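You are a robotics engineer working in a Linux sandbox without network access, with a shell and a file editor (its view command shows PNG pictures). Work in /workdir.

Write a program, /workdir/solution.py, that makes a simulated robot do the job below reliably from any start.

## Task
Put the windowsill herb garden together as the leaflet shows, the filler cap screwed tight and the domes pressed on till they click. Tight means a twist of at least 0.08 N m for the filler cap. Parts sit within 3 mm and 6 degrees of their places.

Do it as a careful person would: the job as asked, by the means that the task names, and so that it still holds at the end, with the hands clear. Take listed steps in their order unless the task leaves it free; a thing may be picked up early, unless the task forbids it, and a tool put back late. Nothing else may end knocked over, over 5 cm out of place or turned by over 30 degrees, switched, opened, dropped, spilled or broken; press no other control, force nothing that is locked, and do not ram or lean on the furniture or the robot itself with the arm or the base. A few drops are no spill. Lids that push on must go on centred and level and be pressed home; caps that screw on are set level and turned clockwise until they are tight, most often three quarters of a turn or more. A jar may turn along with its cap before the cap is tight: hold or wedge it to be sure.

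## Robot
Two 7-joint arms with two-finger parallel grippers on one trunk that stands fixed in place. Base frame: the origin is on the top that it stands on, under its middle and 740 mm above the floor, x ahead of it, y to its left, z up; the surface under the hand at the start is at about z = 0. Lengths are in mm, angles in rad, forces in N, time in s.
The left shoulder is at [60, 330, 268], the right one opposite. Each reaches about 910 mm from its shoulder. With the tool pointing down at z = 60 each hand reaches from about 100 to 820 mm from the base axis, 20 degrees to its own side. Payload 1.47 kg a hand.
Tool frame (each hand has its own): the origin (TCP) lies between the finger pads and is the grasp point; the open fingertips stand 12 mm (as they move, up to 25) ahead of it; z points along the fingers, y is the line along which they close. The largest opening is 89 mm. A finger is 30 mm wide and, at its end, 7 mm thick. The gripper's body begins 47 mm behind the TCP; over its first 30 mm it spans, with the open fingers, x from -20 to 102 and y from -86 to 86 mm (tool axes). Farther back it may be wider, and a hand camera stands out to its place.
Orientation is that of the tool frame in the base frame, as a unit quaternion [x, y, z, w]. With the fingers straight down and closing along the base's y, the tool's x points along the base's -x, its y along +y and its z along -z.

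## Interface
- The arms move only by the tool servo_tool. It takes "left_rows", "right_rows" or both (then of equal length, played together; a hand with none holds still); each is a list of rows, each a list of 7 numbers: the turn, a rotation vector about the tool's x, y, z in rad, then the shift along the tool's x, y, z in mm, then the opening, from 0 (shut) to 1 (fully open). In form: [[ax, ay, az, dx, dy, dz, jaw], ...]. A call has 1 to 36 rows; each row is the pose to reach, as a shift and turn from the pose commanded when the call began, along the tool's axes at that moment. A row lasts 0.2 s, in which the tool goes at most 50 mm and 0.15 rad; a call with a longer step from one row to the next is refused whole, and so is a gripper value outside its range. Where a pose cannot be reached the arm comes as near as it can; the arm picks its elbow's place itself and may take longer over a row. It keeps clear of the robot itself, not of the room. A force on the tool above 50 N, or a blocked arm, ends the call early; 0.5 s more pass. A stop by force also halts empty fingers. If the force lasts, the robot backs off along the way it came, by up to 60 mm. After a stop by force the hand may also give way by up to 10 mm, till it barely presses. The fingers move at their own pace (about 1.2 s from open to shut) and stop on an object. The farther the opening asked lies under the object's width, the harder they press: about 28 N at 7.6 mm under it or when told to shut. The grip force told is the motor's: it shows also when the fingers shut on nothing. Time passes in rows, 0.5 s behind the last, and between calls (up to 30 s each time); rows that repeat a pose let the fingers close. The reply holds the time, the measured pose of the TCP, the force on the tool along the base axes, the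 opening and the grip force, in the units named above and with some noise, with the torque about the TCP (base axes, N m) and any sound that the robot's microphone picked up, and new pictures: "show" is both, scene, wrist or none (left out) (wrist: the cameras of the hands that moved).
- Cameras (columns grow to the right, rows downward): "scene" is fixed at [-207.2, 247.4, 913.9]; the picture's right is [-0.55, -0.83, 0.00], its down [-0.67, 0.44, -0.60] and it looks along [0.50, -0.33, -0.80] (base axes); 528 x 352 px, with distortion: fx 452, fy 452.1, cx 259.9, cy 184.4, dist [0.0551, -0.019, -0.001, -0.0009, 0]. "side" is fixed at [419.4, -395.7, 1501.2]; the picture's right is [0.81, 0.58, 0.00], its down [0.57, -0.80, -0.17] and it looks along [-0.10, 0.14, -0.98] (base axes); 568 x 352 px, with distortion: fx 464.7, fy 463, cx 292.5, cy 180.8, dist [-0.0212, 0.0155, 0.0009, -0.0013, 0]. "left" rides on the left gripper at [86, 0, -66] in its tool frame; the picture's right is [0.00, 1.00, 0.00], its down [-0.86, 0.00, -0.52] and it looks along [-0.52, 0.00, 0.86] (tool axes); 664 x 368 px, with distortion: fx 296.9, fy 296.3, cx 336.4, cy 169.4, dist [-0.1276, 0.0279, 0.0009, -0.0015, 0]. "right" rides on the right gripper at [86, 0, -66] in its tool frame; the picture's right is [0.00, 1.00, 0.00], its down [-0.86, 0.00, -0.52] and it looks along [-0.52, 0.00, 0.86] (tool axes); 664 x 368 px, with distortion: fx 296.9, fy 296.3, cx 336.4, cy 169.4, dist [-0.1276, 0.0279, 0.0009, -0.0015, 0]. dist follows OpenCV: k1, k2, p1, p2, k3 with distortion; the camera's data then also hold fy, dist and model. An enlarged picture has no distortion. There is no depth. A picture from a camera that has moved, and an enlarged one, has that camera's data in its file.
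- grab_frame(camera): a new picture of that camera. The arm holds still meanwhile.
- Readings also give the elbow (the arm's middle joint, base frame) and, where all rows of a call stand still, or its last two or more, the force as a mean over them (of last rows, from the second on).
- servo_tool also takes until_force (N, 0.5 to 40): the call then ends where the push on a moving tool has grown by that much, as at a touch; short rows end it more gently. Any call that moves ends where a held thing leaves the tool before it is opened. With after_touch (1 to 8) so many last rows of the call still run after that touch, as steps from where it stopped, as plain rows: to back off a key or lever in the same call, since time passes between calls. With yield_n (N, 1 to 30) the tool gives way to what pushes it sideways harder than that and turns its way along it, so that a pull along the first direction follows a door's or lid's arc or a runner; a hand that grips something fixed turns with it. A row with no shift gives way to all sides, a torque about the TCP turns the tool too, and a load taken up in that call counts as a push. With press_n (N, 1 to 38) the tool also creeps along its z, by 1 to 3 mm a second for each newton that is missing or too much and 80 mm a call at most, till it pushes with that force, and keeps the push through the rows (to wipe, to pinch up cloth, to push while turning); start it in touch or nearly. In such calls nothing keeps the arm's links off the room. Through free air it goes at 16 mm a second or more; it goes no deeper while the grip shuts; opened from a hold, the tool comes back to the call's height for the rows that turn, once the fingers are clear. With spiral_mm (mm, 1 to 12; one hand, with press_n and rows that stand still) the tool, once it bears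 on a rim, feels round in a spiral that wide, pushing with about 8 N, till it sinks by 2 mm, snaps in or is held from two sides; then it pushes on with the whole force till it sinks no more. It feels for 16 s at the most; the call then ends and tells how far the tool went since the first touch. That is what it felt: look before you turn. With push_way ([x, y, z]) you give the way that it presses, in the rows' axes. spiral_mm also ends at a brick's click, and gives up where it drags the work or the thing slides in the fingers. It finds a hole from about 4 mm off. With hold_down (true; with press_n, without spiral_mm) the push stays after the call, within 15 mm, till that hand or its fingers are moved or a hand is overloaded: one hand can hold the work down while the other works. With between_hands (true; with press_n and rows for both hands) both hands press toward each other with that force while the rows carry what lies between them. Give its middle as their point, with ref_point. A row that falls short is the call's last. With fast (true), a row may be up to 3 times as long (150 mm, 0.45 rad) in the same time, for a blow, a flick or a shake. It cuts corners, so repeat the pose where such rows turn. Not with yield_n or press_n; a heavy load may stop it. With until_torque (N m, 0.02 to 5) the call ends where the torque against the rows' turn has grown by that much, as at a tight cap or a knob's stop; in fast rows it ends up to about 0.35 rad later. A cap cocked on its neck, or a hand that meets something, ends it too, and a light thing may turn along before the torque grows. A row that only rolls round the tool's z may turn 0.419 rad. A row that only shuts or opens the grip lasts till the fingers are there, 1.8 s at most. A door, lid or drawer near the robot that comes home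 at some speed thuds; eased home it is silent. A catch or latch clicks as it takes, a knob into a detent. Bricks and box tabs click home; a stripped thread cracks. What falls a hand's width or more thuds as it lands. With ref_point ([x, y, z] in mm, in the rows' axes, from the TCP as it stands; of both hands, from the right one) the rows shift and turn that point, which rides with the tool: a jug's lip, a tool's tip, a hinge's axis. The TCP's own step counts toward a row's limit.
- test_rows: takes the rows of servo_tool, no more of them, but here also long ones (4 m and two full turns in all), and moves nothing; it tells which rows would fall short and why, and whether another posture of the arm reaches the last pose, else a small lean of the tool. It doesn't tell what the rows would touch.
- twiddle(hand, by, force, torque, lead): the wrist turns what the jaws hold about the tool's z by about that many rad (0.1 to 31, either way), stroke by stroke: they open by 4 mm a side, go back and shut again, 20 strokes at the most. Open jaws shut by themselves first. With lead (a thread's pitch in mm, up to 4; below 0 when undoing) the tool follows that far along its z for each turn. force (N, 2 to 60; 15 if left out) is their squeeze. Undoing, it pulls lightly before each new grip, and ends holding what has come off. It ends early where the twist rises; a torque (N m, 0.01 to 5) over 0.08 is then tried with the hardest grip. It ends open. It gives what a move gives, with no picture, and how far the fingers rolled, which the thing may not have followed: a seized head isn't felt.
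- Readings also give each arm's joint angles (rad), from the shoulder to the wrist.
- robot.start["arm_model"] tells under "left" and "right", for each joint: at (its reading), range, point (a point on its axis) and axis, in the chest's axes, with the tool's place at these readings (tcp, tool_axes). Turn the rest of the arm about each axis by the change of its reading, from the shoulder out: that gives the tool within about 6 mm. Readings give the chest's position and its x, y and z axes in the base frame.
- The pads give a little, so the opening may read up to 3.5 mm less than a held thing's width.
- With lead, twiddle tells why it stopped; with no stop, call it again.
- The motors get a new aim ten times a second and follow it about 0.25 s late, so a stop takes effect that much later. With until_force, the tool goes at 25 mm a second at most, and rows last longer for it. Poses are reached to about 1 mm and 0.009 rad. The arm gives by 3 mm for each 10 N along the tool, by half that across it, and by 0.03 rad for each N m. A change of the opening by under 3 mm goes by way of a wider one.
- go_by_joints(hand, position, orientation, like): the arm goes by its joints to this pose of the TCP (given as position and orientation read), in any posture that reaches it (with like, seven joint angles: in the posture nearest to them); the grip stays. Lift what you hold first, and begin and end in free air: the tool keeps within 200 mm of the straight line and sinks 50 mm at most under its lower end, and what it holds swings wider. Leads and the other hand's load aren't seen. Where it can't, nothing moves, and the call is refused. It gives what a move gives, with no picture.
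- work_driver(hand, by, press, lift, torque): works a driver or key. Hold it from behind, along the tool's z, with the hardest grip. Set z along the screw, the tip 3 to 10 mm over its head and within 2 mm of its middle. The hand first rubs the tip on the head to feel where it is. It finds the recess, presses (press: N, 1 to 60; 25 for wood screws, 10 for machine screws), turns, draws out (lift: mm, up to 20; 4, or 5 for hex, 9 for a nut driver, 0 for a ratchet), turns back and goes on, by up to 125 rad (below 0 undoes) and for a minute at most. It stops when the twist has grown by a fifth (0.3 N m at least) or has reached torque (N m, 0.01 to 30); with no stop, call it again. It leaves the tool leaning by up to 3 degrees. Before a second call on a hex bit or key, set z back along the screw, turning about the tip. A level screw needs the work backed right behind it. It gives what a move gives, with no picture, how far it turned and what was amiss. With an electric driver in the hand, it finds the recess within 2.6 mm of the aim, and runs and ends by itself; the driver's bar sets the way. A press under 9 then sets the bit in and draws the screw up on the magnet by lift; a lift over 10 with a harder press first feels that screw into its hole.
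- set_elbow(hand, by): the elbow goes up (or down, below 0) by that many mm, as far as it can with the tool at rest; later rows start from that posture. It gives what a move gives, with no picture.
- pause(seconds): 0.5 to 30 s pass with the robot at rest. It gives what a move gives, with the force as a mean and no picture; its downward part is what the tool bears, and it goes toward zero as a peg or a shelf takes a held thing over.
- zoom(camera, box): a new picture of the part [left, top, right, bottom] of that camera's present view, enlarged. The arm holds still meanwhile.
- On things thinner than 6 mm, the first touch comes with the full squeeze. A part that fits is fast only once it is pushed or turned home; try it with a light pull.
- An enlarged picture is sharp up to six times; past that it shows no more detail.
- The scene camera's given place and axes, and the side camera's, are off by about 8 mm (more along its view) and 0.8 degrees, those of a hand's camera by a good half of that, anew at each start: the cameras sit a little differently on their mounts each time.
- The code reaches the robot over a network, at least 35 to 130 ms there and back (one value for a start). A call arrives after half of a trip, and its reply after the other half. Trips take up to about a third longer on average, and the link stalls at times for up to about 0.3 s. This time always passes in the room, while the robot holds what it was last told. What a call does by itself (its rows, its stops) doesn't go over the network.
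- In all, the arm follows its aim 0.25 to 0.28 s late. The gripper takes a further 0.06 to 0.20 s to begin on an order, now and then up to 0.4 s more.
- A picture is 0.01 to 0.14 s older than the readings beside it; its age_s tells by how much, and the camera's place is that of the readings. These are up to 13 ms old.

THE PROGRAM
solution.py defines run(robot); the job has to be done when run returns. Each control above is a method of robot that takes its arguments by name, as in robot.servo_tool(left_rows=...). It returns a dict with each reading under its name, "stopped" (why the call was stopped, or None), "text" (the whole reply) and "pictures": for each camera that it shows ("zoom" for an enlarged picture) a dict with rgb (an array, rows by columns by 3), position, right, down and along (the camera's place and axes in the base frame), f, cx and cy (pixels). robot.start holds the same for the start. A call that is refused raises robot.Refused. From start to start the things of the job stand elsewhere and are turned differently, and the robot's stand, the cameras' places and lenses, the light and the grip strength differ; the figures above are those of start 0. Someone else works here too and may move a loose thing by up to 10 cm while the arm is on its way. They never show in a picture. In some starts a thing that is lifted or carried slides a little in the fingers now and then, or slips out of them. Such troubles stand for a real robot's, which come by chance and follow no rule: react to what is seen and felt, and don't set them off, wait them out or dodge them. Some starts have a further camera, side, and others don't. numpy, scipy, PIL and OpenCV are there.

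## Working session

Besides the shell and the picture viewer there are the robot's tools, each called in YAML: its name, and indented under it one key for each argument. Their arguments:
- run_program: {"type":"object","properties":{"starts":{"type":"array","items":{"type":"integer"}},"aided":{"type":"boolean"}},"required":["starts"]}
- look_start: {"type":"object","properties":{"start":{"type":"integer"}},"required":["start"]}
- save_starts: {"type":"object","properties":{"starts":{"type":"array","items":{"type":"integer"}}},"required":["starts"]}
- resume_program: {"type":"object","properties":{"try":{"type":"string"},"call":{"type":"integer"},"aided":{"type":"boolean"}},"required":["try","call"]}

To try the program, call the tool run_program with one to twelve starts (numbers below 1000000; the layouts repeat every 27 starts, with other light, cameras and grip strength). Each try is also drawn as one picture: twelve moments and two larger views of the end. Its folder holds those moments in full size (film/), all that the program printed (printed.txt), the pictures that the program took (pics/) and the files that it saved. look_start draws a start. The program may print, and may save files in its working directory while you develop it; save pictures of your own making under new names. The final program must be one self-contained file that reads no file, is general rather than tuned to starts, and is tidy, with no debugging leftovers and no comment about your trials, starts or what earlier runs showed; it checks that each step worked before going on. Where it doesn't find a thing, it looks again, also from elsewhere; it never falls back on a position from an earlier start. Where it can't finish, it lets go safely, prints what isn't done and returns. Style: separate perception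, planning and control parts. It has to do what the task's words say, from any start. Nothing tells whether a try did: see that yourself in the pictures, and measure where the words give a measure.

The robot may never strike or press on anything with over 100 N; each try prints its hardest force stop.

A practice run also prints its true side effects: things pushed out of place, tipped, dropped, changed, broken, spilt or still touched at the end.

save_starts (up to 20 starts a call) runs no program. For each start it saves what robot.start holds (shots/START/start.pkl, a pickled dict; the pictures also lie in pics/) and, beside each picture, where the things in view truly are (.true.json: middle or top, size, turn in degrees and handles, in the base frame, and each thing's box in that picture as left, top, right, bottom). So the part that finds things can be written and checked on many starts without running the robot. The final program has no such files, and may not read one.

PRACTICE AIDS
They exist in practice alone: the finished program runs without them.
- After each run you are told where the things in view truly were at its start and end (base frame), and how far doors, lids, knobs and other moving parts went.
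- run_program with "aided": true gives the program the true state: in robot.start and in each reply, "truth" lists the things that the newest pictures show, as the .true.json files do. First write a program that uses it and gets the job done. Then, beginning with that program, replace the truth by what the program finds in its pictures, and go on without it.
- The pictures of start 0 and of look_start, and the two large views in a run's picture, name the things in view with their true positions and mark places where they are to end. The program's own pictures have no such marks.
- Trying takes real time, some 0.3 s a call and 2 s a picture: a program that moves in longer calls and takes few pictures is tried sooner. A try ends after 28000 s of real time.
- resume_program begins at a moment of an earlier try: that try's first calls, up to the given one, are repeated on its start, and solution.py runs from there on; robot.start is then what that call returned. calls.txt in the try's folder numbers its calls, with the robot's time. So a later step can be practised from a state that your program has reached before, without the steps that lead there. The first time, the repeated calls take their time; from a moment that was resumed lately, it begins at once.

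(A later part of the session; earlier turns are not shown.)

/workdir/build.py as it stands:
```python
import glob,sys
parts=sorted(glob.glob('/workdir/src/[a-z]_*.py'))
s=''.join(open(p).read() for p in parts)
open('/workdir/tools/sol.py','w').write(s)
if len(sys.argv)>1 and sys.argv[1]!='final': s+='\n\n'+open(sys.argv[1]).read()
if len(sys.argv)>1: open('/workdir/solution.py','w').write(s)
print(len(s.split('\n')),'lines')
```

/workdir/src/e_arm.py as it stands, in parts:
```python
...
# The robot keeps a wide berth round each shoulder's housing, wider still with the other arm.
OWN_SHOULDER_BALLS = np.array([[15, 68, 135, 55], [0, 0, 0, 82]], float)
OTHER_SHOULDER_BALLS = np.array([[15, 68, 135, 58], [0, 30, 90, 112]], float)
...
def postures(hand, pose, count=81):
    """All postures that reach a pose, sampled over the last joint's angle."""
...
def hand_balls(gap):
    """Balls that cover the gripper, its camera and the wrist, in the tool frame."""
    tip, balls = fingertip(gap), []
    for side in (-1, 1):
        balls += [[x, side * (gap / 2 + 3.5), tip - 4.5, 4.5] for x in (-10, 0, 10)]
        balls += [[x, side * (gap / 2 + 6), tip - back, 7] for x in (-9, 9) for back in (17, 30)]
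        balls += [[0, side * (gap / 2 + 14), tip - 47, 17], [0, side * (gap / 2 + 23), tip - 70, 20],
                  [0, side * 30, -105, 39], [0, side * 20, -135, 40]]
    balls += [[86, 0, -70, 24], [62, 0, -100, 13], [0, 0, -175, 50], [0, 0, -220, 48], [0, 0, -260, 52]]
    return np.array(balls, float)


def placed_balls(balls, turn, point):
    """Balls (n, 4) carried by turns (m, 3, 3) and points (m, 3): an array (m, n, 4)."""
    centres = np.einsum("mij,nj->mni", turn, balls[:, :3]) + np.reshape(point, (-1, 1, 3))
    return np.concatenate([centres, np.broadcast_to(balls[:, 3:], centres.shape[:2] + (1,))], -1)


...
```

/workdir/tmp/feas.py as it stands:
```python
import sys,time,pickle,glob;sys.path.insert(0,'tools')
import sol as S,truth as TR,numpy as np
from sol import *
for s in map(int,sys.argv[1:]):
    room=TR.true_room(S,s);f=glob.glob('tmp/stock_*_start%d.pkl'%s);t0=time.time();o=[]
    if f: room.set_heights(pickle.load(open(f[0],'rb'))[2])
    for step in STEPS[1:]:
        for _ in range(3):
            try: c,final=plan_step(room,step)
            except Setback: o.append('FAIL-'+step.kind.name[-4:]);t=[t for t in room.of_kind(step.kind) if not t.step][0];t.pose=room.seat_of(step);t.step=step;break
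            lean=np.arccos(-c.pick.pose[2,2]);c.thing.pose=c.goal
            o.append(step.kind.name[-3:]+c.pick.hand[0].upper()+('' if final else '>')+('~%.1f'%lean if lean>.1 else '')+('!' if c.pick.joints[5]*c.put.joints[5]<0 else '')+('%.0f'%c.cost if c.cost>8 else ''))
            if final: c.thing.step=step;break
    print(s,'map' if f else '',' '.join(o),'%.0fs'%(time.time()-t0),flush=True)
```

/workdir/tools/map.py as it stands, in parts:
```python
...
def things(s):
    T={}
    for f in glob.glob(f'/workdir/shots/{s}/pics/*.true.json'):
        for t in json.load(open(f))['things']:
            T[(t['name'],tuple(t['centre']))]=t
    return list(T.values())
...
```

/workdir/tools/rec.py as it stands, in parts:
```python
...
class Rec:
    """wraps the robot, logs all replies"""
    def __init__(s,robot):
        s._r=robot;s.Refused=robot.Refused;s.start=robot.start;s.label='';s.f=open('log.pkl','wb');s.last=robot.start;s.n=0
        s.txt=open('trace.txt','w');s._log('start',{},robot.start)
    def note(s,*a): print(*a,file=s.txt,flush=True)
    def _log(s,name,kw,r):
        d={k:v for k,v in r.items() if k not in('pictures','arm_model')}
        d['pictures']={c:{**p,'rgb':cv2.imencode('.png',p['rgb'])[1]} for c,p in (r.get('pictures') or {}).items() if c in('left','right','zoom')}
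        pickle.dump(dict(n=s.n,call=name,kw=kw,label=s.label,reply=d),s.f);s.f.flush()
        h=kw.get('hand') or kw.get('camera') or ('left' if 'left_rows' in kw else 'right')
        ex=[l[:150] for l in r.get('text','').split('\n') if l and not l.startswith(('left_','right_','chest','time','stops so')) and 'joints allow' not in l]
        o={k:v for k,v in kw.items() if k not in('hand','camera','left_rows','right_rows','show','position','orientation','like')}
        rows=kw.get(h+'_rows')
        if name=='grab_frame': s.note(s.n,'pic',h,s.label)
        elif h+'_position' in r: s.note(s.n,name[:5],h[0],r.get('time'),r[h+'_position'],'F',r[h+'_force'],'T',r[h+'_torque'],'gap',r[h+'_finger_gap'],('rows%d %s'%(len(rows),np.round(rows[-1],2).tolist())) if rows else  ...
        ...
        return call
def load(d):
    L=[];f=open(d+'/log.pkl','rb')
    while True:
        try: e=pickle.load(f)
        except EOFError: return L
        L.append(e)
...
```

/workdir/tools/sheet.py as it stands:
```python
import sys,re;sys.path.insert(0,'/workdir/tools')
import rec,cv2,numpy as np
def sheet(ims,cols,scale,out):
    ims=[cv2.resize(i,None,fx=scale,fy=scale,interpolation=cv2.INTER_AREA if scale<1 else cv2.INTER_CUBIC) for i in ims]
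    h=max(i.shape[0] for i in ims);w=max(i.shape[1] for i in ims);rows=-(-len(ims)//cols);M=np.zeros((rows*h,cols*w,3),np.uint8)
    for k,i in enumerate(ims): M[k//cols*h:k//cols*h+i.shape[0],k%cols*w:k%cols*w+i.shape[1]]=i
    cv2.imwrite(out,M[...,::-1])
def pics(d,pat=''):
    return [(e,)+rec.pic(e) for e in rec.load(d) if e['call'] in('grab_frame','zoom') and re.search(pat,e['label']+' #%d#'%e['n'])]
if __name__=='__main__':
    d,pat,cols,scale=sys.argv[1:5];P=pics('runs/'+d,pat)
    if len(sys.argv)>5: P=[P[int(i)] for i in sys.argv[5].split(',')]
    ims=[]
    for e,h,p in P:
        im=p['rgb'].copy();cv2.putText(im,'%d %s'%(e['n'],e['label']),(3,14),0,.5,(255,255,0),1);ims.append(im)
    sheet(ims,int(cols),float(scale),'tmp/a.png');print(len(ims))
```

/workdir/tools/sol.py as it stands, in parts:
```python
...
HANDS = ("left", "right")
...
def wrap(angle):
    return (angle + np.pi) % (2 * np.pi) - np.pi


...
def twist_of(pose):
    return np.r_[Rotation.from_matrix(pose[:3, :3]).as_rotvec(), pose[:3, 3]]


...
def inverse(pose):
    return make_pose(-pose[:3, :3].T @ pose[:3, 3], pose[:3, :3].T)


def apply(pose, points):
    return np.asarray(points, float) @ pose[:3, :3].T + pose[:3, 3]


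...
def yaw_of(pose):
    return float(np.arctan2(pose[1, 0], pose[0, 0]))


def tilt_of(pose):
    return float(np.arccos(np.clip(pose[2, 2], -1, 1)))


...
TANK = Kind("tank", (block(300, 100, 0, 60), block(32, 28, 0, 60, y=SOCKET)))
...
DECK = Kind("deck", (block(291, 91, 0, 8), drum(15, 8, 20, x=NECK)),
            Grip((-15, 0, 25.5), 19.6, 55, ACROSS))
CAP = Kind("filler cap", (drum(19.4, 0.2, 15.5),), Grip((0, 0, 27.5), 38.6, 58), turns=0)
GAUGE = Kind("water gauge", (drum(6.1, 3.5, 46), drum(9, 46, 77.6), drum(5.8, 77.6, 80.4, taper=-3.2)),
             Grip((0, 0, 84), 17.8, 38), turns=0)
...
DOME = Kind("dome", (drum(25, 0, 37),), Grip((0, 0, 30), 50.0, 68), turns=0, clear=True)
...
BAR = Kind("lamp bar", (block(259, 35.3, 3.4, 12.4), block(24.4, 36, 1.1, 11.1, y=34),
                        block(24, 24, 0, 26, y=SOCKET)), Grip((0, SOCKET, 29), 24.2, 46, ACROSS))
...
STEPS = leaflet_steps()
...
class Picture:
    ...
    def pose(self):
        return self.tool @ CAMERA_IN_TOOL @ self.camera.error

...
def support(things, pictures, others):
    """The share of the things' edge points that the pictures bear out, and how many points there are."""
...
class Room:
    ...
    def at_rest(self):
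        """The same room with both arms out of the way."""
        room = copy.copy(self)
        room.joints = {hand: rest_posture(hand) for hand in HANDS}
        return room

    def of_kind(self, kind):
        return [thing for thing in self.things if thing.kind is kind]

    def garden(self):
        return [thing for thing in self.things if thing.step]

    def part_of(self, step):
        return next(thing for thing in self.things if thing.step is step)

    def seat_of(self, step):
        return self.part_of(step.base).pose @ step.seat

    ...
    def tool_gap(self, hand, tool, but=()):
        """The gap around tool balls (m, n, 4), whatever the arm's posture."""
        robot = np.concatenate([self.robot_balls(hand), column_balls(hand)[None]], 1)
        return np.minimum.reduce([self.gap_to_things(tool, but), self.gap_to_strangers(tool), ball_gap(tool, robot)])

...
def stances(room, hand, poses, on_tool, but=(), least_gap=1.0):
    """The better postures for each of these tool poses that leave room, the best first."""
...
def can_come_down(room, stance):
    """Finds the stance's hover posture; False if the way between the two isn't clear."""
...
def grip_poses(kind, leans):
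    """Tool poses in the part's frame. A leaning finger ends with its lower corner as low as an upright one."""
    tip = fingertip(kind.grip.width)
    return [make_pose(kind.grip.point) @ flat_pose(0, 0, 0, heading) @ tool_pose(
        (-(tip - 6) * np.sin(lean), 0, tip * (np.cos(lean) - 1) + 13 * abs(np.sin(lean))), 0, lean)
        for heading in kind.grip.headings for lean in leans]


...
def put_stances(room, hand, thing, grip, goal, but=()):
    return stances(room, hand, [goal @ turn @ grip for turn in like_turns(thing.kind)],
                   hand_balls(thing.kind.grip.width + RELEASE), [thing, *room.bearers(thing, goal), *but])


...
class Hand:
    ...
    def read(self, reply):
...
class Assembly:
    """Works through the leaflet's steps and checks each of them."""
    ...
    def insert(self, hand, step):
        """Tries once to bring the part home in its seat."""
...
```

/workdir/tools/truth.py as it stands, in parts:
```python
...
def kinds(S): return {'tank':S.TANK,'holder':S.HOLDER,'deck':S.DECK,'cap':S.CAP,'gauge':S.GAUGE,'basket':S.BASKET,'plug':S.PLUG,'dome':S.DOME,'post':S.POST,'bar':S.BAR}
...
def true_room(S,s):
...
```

```bash
cd /workdir && sed -i 's/\[0, 0, -175, 50\]/[0, 0, -175, 43]/; s/\[0, 0, 0, 82\]\], float)/[0, 0, 0, 80]], float)/' src/e_arm.py && python3 build.py && python3 tmp/feas.py 2 8 18 3 && cat > tmp/f3.py <<'E'
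import sys,time,pickle,glob;sys.path.insert(0,'tools')
import sol as S,truth as TR,numpy as np
from sol import *
np.set_printoptions(precision=1,suppress=True,linewidth=200)
room=TR.true_room(S,8);d=room.of_kind(DECK)[0];goal=room.seat_of(STEPS[1]);R=room.at_rest();print(goal[:3,3],yaw_of(goal),d.pose[:3,3],yaw_of(d.pose))
for h in HANDS:
  for g in grip_poses(DECK,(0,)):
    pu=put_stances(R,h,d,g,goal);pi=stances(R,h,[d.pose@g],hand_balls(55),[d]);T=goal@g
    print(h,len(pu),sum(can_come_down(R,x) for x in pu),len(pi),sum(can_come_down(R,x) for x in pi),R.tool_gap(h,placed_balls(hand_balls(31),T[None,:3,:3],T[:3,3]),[d,room.things[0]]),len(postures(h,T)))
E
python3 tmp/f3.py
```

```text
1789 lines
2 map eckL capR ugeR ketR ketL ketR lugR lugL lugL omeR! omeL omeL ostR barR 10s
8  eckR~0.2 capR ugeR ketR ketR ketR lugR lugR lugL omeR omeR omeL ostR barR 8s
18 map eckL capR ugeR ketL ketL ketR lugL lugL lugL omeL omeL omeL ostR~0.4 barR~0.4 9s
3 map eckL capR ugeR ketR ketL ketR>~0.4 ketL lugR lugL lugL omeR omeL omeL ostR barR 8s
[ 235.  -306.8   52. ] -1.5882496193148399 [ 401. -322.    0.] -1.5533430342749532
left 0 0 0 0 [-12.8] 39
left 0 0 4 0 [-12.8] 39
right 4 4 0 0 [75.9] 98
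right 4 0 4 4 [26.2] 102
```

```bash
cd /workdir && cat > tmp/dev.py <<'E'
import sys,time,os,traceback;sys.path.insert(0,'/workdir/tools')
from rec import Rec
import truth as TR, types
S=types.SimpleNamespace(**globals())
np.set_printoptions(precision=1,suppress=True,linewidth=200)
_print=print
def print(*a):
    R.note('PRINT',*a);_print(*a,'[%d]'%R.n)
def versus(tag,thing,pics,others,limit=1.5):
    sh,n=support([thing],pics,others);k=thing.kind;ex=''
    c=[t for t in R.last.get('truth',[]) if TR.kinds(S).get(t['name'].split()[-1]) is k]
    mid=apply(thing.pose,{BAR:[0,29.3,13],TANK:[0,14,30],GAUGE:[0,0,40.5],CAP:[0,0,8],DOME:[0,0,18.5]}.get(k,[0,0,k.height/2]))
    if c:
        t=min(c,key=lambda t:np.linalg.norm(t['centre']-mid));d=mid-t['centre']
        ex='err %s tilt %.1f/%s'%(d,np.degrees(tilt_of(thing.pose)),t['tilt'])+(' yaw %.1f'%np.degrees(wrap(k.turns*(yaw_of(thing.pose)-np.radians(t['yaw'])))/k.turns) if k.turns else '')
        if np.linalg.norm(d[:2])>limit or abs(d[2])>2.5: ex+=' BIG'
    R.note('   >',tag,k.name,'%.2f/%d'%(sh,n),ex)
def spy(name,after):
    fn=getattr(Eyes,name)
    def f(self,*a):
        before=[(t.kind.name,t.pose.copy(),t.step and STEPS.index(t.step),t.lost) for t in self.room.things]
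        idx=[next((i for i,t in enumerate(self.room.things) if t is x),None) for x in a]
        R.state(name,before,idx,{h:(c.error,c.table) for h,c in self.cameras.items()})
        p0=a[0].pose.copy() if isinstance(a[0],Thing) else None
        try: return fn(self,*a)
        finally: after(self,p0,*a)
    setattr(Eyes,name,f)
spy('locate',lambda s,p0,t,p,r:versus('locate',t,[p],s.room.things))
def _held(s,p0,t,p):
    d=twist_of(inverse(p.tool)@t.pose@inverse(p0)@p.tool);versus('held d%s p%.1f'%(d[3:],np.degrees(d[1])),t,[p],s.room.things)
spy('held',_held)
spy('seat',lambda s,p0,st,p:versus('base g%.2f'%support(s.room.garden(),[p],s.room.things)[0],s.room.part_of(st.base),[p],s.room.things))
spy('is_seated',lambda s,p0,t,ps:versus('seated %s'%twist_of(inverse(s.room.seat_of(t.step))@t.pose)[3:],t,ps,s.room.things))
spy('find_again',lambda s,p0,t,ps:versus('again lost=%s'%t.lost,t,ps,s.room.things))
def _stock(s,p0,ps):
    import pickle;pickle.dump(s.room.heights,open('heights.pkl','wb'))
    R.note('   > stock',' '.join('%s %.2f'%(t.kind.name[-4:],support([t],ps,s.room.things)[0]) for t in s.room.things),[twist_of(c.error)*[57,57,57,1,1,1] for c in s.cameras.values()])
spy('take_stock',_stock)
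def labelled(name):
    fn=getattr(Assembly,name)
    def f(self,*a):
        old=R.label;k=next((x.kind.name for x in a if hasattr(x,'kind')),'');R.label=name+' '+k;R.note('==',R.label)
        try: return fn(self,*a)
        finally: R.label=old
    setattr(Assembly,name,f)
for n in('survey','pick','put_in','set_down','search_for'): labelled(n)
def run(robot):
    global R,A
    R=Rec(robot);A=Assembly(R)
    try: A.run()
    except Exception as e: print('CRASH',traceback.format_exc()[-600:])
E
python3 - <<'E'
p='/workdir/tools/rec.py';s=open(p).read()
s=s.replace("    def _log(s,name,kw,r):","    def state(s,*a):\n        pickle.dump((s.n,)+a,s.g);s.g.flush()\n    def _log(s,name,kw,r):").replace("s.txt=open('trace.txt','w');","s.g=open('states.pkl','wb');s.txt=open('trace.txt','w');")
s=s.replace("def load(d):\n    L=[];f=open(d+'/log.pkl','rb')","def load(d,name='log'):\n    L=[];f=open(d+'/'+name+'.pkl','rb')")
open(p,'w').write(s)
E
python3 build.py tmp/dev.py; python3 -m pyflakes tools/sol.py 2>&1 | head
```

```text
1842 lines
python3.13: No module named pyflakes
```

run_program:
  starts: [0,2,4,5,8,18]
  aided: true

```text
start 0: the program ran to its end; ended at 324 s after 224 calls; force stops 0; side effects: none; picture: runs/012_start0/film.png
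truly, at the start (base frame, mm): garden tank middle [307.0, -192.0, 30.0], turned 96.0 degrees; garden deck middle [450.0, -230.0, 10.0], turned -91.0 degrees; plant basket middle [337.0, 69.0, 25.0], turned -50.0 degrees; seedling plug middle [249.0, 40.0, 33.0], turned 153.0 degrees; plant basket middle [474.0, -32.0, 25.0], turned 167.0 degrees; seedling plug middle [183.0, -137.0, 33.0], turned -44.0 degrees; plant basket middle [170.0, -2.0, 25.0], turned -63.0 degrees; seedling plug middle [260.0, 219.0, 33.0], turned 7.0 degrees; water gauge middle [284.0, -465.0, 46.0], turned -102.0 degrees; lamp post middle [353.0, -480.0, 90.0], turned -102.0 degrees; lamp bar middle [324.0, -657.0, 13.0], turned 163.0 degrees; filler cap middle [472.0, -486.0, 8.0], turned 115.0 degrees; dome middle [550.0, 74.0, 18.0], turned -12.0 degrees; dome middle [109.0, 94.0, 18.0], turned -134.0 degrees; dome middle [332.0, 238.0, 18.0], turned -48.0 degrees; post holder middle [318.0, -472.0, 17.0], turned -102.0 degrees
truly, at the end (base frame, mm): garden tank middle [306.0, -192.0, 30.0], turned 96.0 degrees; garden deck middle [320.0, -191.0, 62.0], turned 96.0 degrees; plant basket middle [337.0, 69.0, 25.0], turned -50.0 degrees; seedling plug middle [249.0, 40.0, 33.0], turned 153.0 degrees; plant basket middle [474.0, -32.0, 25.0], turned 167.0 degrees; seedling plug middle [183.0, -137.0, 33.0], turned -44.0 degrees; plant basket middle [170.0, -2.0, 25.0], turned -63.0 degrees; seedling plug middle [260.0, 219.0, 33.0], turned 7.0 degrees; water gauge middle [284.0, -465.0, 46.0], turned -102.0 degrees; lamp post middle [353.0, -480.0, 90.0], turned -102.0 degrees; lamp bar middle [324.0, -657.0, 13.0], turned 163.0 degrees; filler cap middle [472.0, -486.0, 8.0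], turned 115.0 degrees; dome middle [550.0, 74.0, 18.0], turned -12.0 degrees; dome middle [109.0, 94.0, 18.0], turned -134.0 degrees; dome middle [332.0, 238.0, 18.0], turned -48.0 degrees; knob stile middle [206.0, 680.0, 20.0], turned -91.0 degrees
Setback: the deck doesn't sit right. [64]
Setback: the deck isn't where it was. [71]
Setback: no deck can be brought to its seat. [109]
Setback: no deck can be brought to its seat. [147]
Setback: no deck can be brought to its seat. [185]
Setback: no deck can be brought to its seat. [223]
Giving up: the deck couldn't be put in. [223]
Not done: deck, filler cap, water gauge, basket, basket, basket, plug, plug, plug, dome, dome, dome, lamp post, lamp bar. [224]

start 2: the program ran to its end; ended at 380 s after 241 calls; force stops 0; side effects: none; picture: runs/012_start2/film.png
truly, at the start (base frame, mm): garden tank middle [250.0, -256.0, 30.0], turned -113.0 degrees; garden deck middle [439.0, -275.0, 10.0], turned -87.0 degrees; plant basket middle [265.0, 62.0, 25.0], turned 49.0 degrees; seedling plug middle [339.0, -14.0, 33.0], turned 165.0 degrees; plant basket middle [238.0, 169.0, 25.0], turned 119.0 degrees; seedling plug middle [455.0, 30.0, 33.0], turned -131.0 degrees; plant basket middle [108.0, 17.0, 25.0], turned -113.0 degrees; seedling plug middle [435.0, 205.0, 33.0], turned -13.0 degrees; water gauge middle [308.0, -480.0, 46.0], turned -101.0 degrees; lamp post middle [376.0, -493.0, 90.0], turned -101.0 degrees; lamp bar middle [252.0, -715.0, 13.0], turned -147.0 degrees; filler cap middle [78.0, -484.0, 8.0], turned 124.0 degrees; dome middle [524.0, -42.0, 18.0], turned 11.0 degrees; dome middle [529.0, 71.0, 18.0], turned -126.0 degrees; dome middle [247.0, -31.0, 18.0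], turned 122.0 degrees; garden leaflet middle [616.0, -342.0, 133.0], turned -88.0 degrees
truly, at the end (base frame, mm): garden tank middle [249.0, -253.0, 30.0], turned -113.0 degrees; garden deck middle [236.0, -248.0, 62.0], turned -113.0 degrees; plant basket middle [265.0, 62.0, 25.0], turned 49.0 degrees; seedling plug middle [339.0, -14.0, 33.0], turned 165.0 degrees; plant basket middle [238.0, 169.0, 25.0], turned 119.0 degrees; seedling plug middle [455.0, 30.0, 33.0], turned -131.0 degrees; plant basket middle [108.0, 17.0, 25.0], turned -113.0 degrees; seedling plug middle [435.0, 205.0, 33.0], turned -13.0 degrees; water gauge middle [308.0, -480.0, 46.0], turned -101.0 degrees; lamp post middle [376.0, -493.0, 90.0], turned -101.0 degrees; lamp bar middle [252.0, -715.0, 13.0], turned -147.0 degrees; filler cap middle [78.0, -484.0, 8.0], turned 124.0 degrees; dome middle [524.0, -42.0, 18.0], turned 11.0 degrees; dome middle [529.0, 71.0, 18.0], turned -126.0 degrees; dome middle [247.0, -31.0, 18.0], turned 122.0 degrees; end rail middle [255.0, 920.0, 83.0], turned -90.0 degrees
Setback: the deck doesn't sit right. [65]
Setback: the deck isn't where it was. [67]
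Setback: no deck can be brought to its seat. [110]
Setback: no deck can be brought to its seat. [154]
Setback: no deck can be brought to its seat. [197]
Setback: no deck can be brought to its seat. [240]
Giving up: the deck couldn't be put in. [240]
Not done: deck, filler cap, water gauge, basket, basket, basket, plug, plug, plug, dome, dome, dome, lamp post, lamp bar. [241]

start 4: the program ran to its end; ended at 166 s after 105 calls; force stops 0; side effects: none; picture: runs/012_start4/film.png
truly, at the start (base frame, mm): garden tank middle [293.0, -345.0, 30.0], turned -88.0 degrees; garden deck middle [456.0, -338.0, 10.0], turned -94.0 degrees; plant basket middle [194.0, -134.0, 25.0], turned -79.0 degrees; seedling plug middle [175.0, -302.0, 33.0], turned -134.0 degrees; plant basket middle [241.0, -38.0, 25.0], turned 157.0 degrees; seedling plug middle [504.0, 126.0, 33.0], turned 126.0 degrees; plant basket middle [337.0, 124.0, 25.0], turned 78.0 degrees; seedling plug middle [429.0, -132.0, 33.0], turned 81.0 degrees; water gauge middle [322.0, -558.0, 46.0], turned -99.0 degrees; lamp post middle [391.0, -569.0, 90.0], turned -99.0 degrees; lamp bar middle [263.0, -754.0, 13.0], turned 28.0 degrees; filler cap middle [177.0, -540.0, 8.0], turned 83.0 degrees; dome middle [235.0, 69.0, 18.0], turned -178.0 degrees; dome middle [461.0, 28.0, 18.0], turned 51.0 degrees; dome middle [436.0, -52.0, 18.0], turned 103.0 degrees; post holder middle [356.0, -563.0, 17.0], turned -99.0 degrees
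truly, at the end (base frame, mm): garden tank middle [293.0, -343.0, 30.0], turned -88.0 degrees; garden deck middle [279.0, -344.0, 62.0], turned -88.0 degrees; plant basket middle [194.0, -134.0, 25.0], turned -79.0 degrees; seedling plug middle [175.0, -302.0, 33.0], turned -134.0 degrees; plant basket middle [241.0, -38.0, 25.0], turned 157.0 degrees; seedling plug middle [504.0, 126.0, 33.0], turned 126.0 degrees; plant basket middle [337.0, 124.0, 25.0], turned 78.0 degrees; seedling plug middle [429.0, -132.0, 33.0], turned 81.0 degrees; water gauge middle [322.0, -558.0, 46.0], turned -99.0 degrees; lamp post middle [391.0, -569.0, 90.0], turned -99.0 degrees; lamp bar middle [263.0, -754.0, 13.0], turned 28.0 degrees; filler cap middle [177.0, -540.0, 8.0], turned 83.0 degrees; dome middle [235.0, 69.0, 18.0], turned -178.0 degrees; dome middle [461.0, 28.0, 18.0], turned 51.0 degrees; dome middle [436.0, -52.0, 18.0], turned 103.0 degrees; end rail middle [255.0, 870.0, 83.0], turned -90.0 degrees
Setback: the deck doesn't sit right. [82]
Setback: no deck can be brought to its seat. [82]
Setback: no deck can be brought to its seat. [82]
Setback: no deck can be brought to its seat. [82]
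Setback: no deck can be brought to its seat. [82]
Setback: no deck can be brought to its seat. [82]
Giving up: the deck couldn't be put in. [82]
Not done: deck, filler cap, water gauge, basket, basket, basket, plug, plug, plug, dome, dome, dome, lamp post, lamp bar. [83]

start 5: the program ran to its end; ended at 328 s after 225 calls; force stops 0; side effects: none; picture: runs/012_start5/film.png
truly, at the start (base frame, mm): garden tank middle [304.0, -80.0, 30.0], turned -90.0 degrees; garden deck middle [451.0, -99.0, 10.0], turned -95.0 degrees; plant basket middle [366.0, 178.0, 25.0], turned 125.0 degrees; seedling plug middle [191.0, -32.0, 33.0], turned -75.0 degrees; plant basket middle [123.0, -109.0, 25.0], turned -173.0 degrees; seedling plug middle [106.0, -17.0, 33.0], turned 53.0 degrees; plant basket middle [246.0, 394.0, 25.0], turned 93.0 degrees; seedling plug middle [513.0, 325.0, 33.0], turned 9.0 degrees; water gauge middle [338.0, -306.0, 46.0], turned -99.0 degrees; lamp post middle [408.0, -316.0, 90.0], turned -99.0 degrees; lamp bar middle [305.0, -466.0, 13.0], turned -172.0 degrees; filler cap middle [55.0, -209.0, 8.0], turned -117.0 degrees; dome middle [450.0, 215.0, 18.0], turned -112.0 degrees; dome middle [274.0, 310.0, 18.0], turned -118.0 degrees; dome middle [169.0, 107.0, 18.0], turned 61.0 degrees; garden leaflet middle [624.0, -80.0, 133.0], turned -90.0 degrees
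truly, at the end (base frame, mm): garden tank middle [304.0, -80.0, 30.0], turned -90.0 degrees; garden deck middle [290.0, -80.0, 62.0], turned -90.0 degrees; plant basket middle [366.0, 178.0, 25.0], turned 125.0 degrees; seedling plug middle [191.0, -32.0, 33.0], turned -75.0 degrees; plant basket middle [123.0, -109.0, 25.0], turned -173.0 degrees; seedling plug middle [106.0, -17.0, 33.0], turned 53.0 degrees; plant basket middle [246.0, 394.0, 25.0], turned 93.0 degrees; seedling plug middle [513.0, 325.0, 33.0], turned 9.0 degrees; water gauge middle [338.0, -306.0, 46.0], turned -99.0 degrees; lamp post middle [408.0, -316.0, 90.0], turned -99.0 degrees; lamp bar middle [305.0, -466.0, 13.0], turned -172.0 degrees; filler cap middle [55.0, -209.0, 8.0], turned -117.0 degrees; dome middle [450.0, 215.0, 18.0], turned -112.0 degrees; dome middle [274.0, 310.0, 18.0], turned -118.0 degrees; dome middle [169.0, 107.0, 18.0], turned 61.0 degrees; knob stile middle [206.0, 830.0, 20.0], turned -91.0 degrees
Setback: the deck doesn't sit right. [65]
Setback: the deck isn't where it was. [72]
Setback: no deck can be brought to its seat. [110]
Setback: no deck can be brought to its seat. [148]
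Setback: no deck can be brought to its seat. [186]
Setback: no deck can be brought to its seat. [224]
Giving up: the deck couldn't be put in. [224]
Not done: deck, filler cap, water gauge, basket, basket, basket, plug, plug, plug, dome, dome, dome, lamp post, lamp bar. [225]

start 8: the program ran to its end; ended at 66 s after 30 calls; force stops 0; side effects: none; picture: runs/012_start8/film.png
truly, at the start (base frame, mm): garden tank middle [249.0, -307.0, 30.0], turned -91.0 degrees; garden deck middle [401.0, -322.0, 10.0], turned -89.0 degrees; plant basket middle [189.0, 160.0, 25.0], turned 60.0 degrees; seedling plug middle [357.0, 135.0, 33.0], turned 126.0 degrees; plant basket middle [53.0, -111.0, 25.0], turned 143.0 degrees; seedling plug middle [218.0, -94.0, 33.0], turned -69.0 degrees; plant basket middle [191.0, 30.0, 25.0], turned -169.0 degrees; seedling plug middle [151.0, -101.0, 33.0], turned 75.0 degrees; water gauge middle [261.0, -530.0, 46.0], turned -105.0 degrees; lamp post middle [329.0, -548.0, 90.0], turned -105.0 degrees; lamp bar middle [308.0, -754.0, 13.0], turned -126.0 degrees; filler cap middle [134.0, -204.0, 8.0], turned 116.0 degrees; dome middle [431.0, 64.0, 18.0], turned -120.0 degrees; dome middle [299.0, 18.0, 18.0], turned -81.0 degrees; dome middle [405.0, -118.0, 18.0], turned 20.0 degrees; garden leaflet middle [574.0, -330.0, 133.0], turned -90.0 degrees
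truly, at the end (base frame, mm): garden tank middle [249.0, -307.0, 30.0], turned -91.0 degrees; garden deck middle [401.0, -322.0, 10.0], turned -89.0 degrees; plant basket middle [189.0, 160.0, 25.0], turned 60.0 degrees; seedling plug middle [357.0, 135.0, 33.0], turned 126.0 degrees; plant basket middle [53.0, -111.0, 25.0], turned 143.0 degrees; seedling plug middle [218.0, -94.0, 33.0], turned -69.0 degrees; plant basket middle [191.0, 30.0, 25.0], turned -169.0 degrees; seedling plug middle [151.0, -101.0, 33.0], turned 75.0 degrees; water gauge middle [261.0, -530.0, 46.0], turned -105.0 degrees; lamp post middle [329.0, -548.0, 90.0], turned -105.0 degrees; lamp bar middle [308.0, -754.0, 13.0], turned -126.0 degrees; filler cap middle [134.0, -204.0, 8.0], turned 116.0 degrees; dome middle [431.0, 64.0, 18.0], turned -120.0 degrees; dome middle [299.0, 18.0, 18.0], turned -81.0 degrees; dome middle [405.0, -118.0, 18.0], turned 20.0 degrees; end rail middle [205.0, 870.0, 83.0], turned -90.0 degrees
Setback: no deck can be brought to its seat. [29]
Setback: no deck can be brought to its seat. [29]
Setback: no deck can be brought to its seat. [29]
Setback: no deck can be brought to its seat. [29]
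Setback: no deck can be brought to its seat. [29]
Setback: no deck can be brought to its seat. [29]
Giving up: the deck couldn't be put in. [29]
Not done: deck, filler cap, water gauge, basket, basket, basket, plug, plug, plug, dome, dome, dome, lamp post, lamp bar. [30]

start 18: the program ran to its end; ended at 375 s after 248 calls; force stops 0; side effects: none; picture: runs/012_start18/film.png
truly, at the start (base frame, mm): garden tank middle [97.0, -164.0, 30.0], turned -171.0 degrees; garden deck middle [385.0, -286.0, 10.0], turned -91.0 degrees; plant basket middle [91.0, 49.0, 25.0], turned -112.0 degrees; seedling plug middle [85.0, -22.0, 33.0], turned -168.0 degrees; plant basket middle [247.0, 180.0, 25.0], turned 41.0 degrees; seedling plug middle [550.0, -69.0, 33.0], turned -149.0 degrees; plant basket middle [187.0, 18.0, 25.0], turned -120.0 degrees; seedling plug middle [447.0, -61.0, 33.0], turned -38.0 degrees; water gauge middle [217.0, -326.0, 46.0], turned -102.0 degrees; lamp post middle [285.0, -341.0, 90.0], turned -102.0 degrees; lamp bar middle [294.0, -608.0, 13.0], turned 166.0 degrees; filler cap middle [269.0, -434.0, 8.0], turned 19.0 degrees; dome middle [275.0, -3.0, 18.0], turned -144.0 degrees; dome middle [403.0, 58.0, 18.0], turned -103.0 degrees; dome middle [349.0, 192.0, 18.0], turned 141.0 degrees; garden leaflet middle [563.0, -332.0, 133.0], turned -89.0 degrees
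truly, at the end (base frame, mm): garden tank middle [97.0, -164.0, 30.0], turned -171.0 degrees; garden deck middle [96.0, -149.0, 62.0], turned -171.0 degrees; plant basket middle [91.0, 49.0, 25.0], turned -112.0 degrees; seedling plug middle [85.0, -22.0, 33.0], turned -168.0 degrees; plant basket middle [247.0, 180.0, 25.0], turned 41.0 degrees; seedling plug middle [550.0, -69.0, 33.0], turned -149.0 degrees; plant basket middle [187.0, 18.0, 25.0], turned -120.0 degrees; seedling plug middle [447.0, -61.0, 33.0], turned -38.0 degrees; water gauge middle [217.0, -326.0, 46.0], turned -102.0 degrees; lamp post middle [285.0, -341.0, 90.0], turned -102.0 degrees; lamp bar middle [294.0, -608.0, 13.0], turned 166.0 degrees; filler cap middle [269.0, -434.0, 8.0], turned 19.0 degrees; dome middle [275.0, -3.0, 18.0], turned -144.0 degrees; dome middle [403.0, 58.0, 18.0], turned -103.0 degrees; dome middle [349.0, 192.0, 18.0], turned 141.0 degrees; knob stile middle [156.0, 680.0, 20.0], turned -91.0 degrees
Setback: the deck doesn't sit right. [64]
Setback: the deck isn't where it was. [68]
Setback: no deck can be brought to its seat. [112]
Setback: no deck can be brought to its seat. [157]
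Setback: no deck can be brought to its seat. [202]
Setback: no deck can be brought to its seat. [247]
Giving up: the deck couldn't be put in. [247]
Not done: deck, filler cap, water gauge, basket, basket, basket, plug, plug, plug, dome, dome, dome, lamp post, lamp bar. [248]
```

```bash
cd /workdir; for s in 0 4 18; do grep -E "^   >|PRINT" runs/012_start$s/trace.txt | head -14 | cut -c1-250; echo; done; python3 tools/sheet.py 012_start0 "deck" 3 0.75 0,1,2,3,4,5,6,7
```

```text
   > stock tank 0.92 deck 0.93  bar 0.89  cap 0.81 sket 1.00 sket 0.90 sket 0.85 plug 1.00 plug 0.99 plug 1.00 dome 0.97 dome 0.94 dome 0.93 auge 0.90 lder 0.55 post 0.75 [array([ 0.2,  0.3, -0.1,  3.1,  0.8,  1.2]), array([-0. , -0.1, -0.3, -0.8, -0
   > locate deck 1.00/272 err [-0.  -0.1 -0. ] tilt 0.0/0 yaw -0.0
   > locate deck 0.97/229 err [ 0.3  0.1 -0. ] tilt 0.0/0 yaw 0.0
   > held d[ 0.2 -0.2 -0.2] p-0.2 deck 0.73/173 err [-0.2 -0.2  0.2] tilt 0.1/0 yaw -0.2
   > held d[ 0.4 -0.  -0. ] p0.2 deck 0.67/173 err [-0.4  0.2 -0.1] tilt 0.2/0 yaw -0.2
   > base g1.00 tank 1.00/80 err [-1.  -0.7  0. ] tilt 0.0/0 yaw 0.5
   > held d[ 0.   0.1 -0.1] p-0.1 deck 0.68/173 err [0.8 0.8 0.6] tilt 0.4/0 yaw -0.0
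   > base g0.91 tank 0.91/58 err [-0.6 -2.1 -0. ] tilt 0.1/0 yaw 0.4 BIG
   > seated [0.2 0.5 0. ] deck 0.03/272 err [-1.   0.4 -0.1] tilt 7.1/0 yaw -0.6
   > seated [ 0.7 -0.2 -0. ] deck 0.04/243 err [-0.4  0.9 -0.1] tilt 7.1/0 yaw -0.6
PRINT Setback: the deck doesn't sit right.
   > locate deck 0.04/272 err [-0.4  0.9 -0.1] tilt 7.1/0 yaw -0.6
PRINT Setback: the deck isn't where it was.
   > again lost=True deck 0.06/530 err [-0.4  0.9 -0.1] tilt 7.1/0 yaw -0.6

   > stock tank 0.83 deck 0.98  bar 0.89  cap 0.77 sket 0.90 sket 0.90 sket 0.86 plug 0.99 plug 0.98 plug 0.99 dome 0.98 dome 0.98 dome 0.96 auge 0.91 lder 0.58 post 0.88 [array([ 0. ,  0.1, -0.3, -1.4, -3.3, -4.1]), array([-0.1, -0.1,  0. , -0.6, -0
   > locate deck 0.99/272 err [-0.3 -0.2 -0. ] tilt 0.0/0 yaw 0.1
   > locate deck 0.99/236 err [-0.2 -0.5 -0. ] tilt 0.1/0 yaw 0.1
   > held d[ 0.1 -0.1 -0.3] p-0.3 deck 0.78/183 err [ 0.6 -0.   0.2] tilt 0.2/0 yaw 0.2
   > held d[ 2.2 -0.1  2.3] p-0.4 deck 0.77/185 err [ 1.  -0.1  0.3] tilt 0.6/0 yaw 0.5
   > base g1.00 tank 1.00/79 err [ 1.   0.4 -0. ] tilt 0.0/0 yaw -0.3
   > held d[-0.1 -0.   0.1] p0.0 deck 0.81/185 err [ 0.2 -0.3  0. ] tilt 0.3/0 yaw -0.3
   > base g0.98 tank 0.98/64 err [ 0.9  0.5 -0. ] tilt 0.3/0 yaw -0.4
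   > seated [ 0.2  0.  -0. ] deck 0.00/114 err [ 0.3 -0.6 -2.6] tilt 40.5/0 yaw 1.5 BIG
   > seated [ 0.3  0.1 -0. ] deck 0.00/124 err [ 0.4 -0.6 -2.6] tilt 40.5/0 yaw 1.5 BIG
PRINT Setback: the deck doesn't sit right.
PRINT Setback: no deck can be brought to its seat.
PRINT Setback: no deck can be brought to its seat.
PRINT Setback: no deck can be brought to its seat.

   > stock tank 0.98 deck 0.96  bar 0.94  cap 0.86 sket 0.98 sket 0.95 sket 0.86 plug 0.98 plug 0.95 plug 0.80 dome 0.99 dome 0.99 dome 0.98 auge 0.97 lder 0.60 post 0.79 [array([ 0.4, -0.1,  0.1,  2.9,  2.6,  7.9]), array([-0. ,  0.2,  0.4, -0.6, -5
   > locate deck 1.00/272 err [-0.3  0.3  0. ] tilt 0.0/0 yaw -0.0
   > locate deck 0.90/232 err [-0.1  0.3 -0. ] tilt 0.0/0 yaw -0.1
   > held d[ 0.3 -0.1 -0.3] p-0.2 deck 0.67/177 err [ 0.2 -0.1  0.1] tilt 0.4/0 yaw 0.0
   > held d[ 0.2  0.1 -0. ] p0.1 deck 0.70/177 err [ 0.4  0.1 -0.3] tilt 0.1/0 yaw -0.2
   > base g0.99 tank 0.99/79 err [ 1.1  0.5 -0. ] tilt 0.0/0 yaw -0.1
   > held d[-0.  0.  0.] p0.2 deck 0.66/177 err [0.4 0.1 0.2] tilt 0.3/0 yaw -0.0
   > base g0.97 tank 0.97/62 err [ 1.5  0.2 -0. ] tilt 0.2/0 yaw -0.1 BIG
   > seated [-0.  -0.2 -0. ] deck 0.00/82 err [-0.   0.  -0.8] tilt 21.0/0 yaw 6.9
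   > seated [-0. -0.  0.] deck 0.00/0 err [-0.  -0.2 -0.7] tilt 21.0/0 yaw 6.8
PRINT Setback: the deck doesn't sit right.
   > locate deck 0.00/89 err [-0.  -0.2 -0.7] tilt 21.0/0 yaw 6.8
PRINT Setback: the deck isn't where it was.
   > again lost=True deck 0.01/172 err [-0.  -0.2 -0.7] tilt 21.0/0 yaw 6.8

8
```

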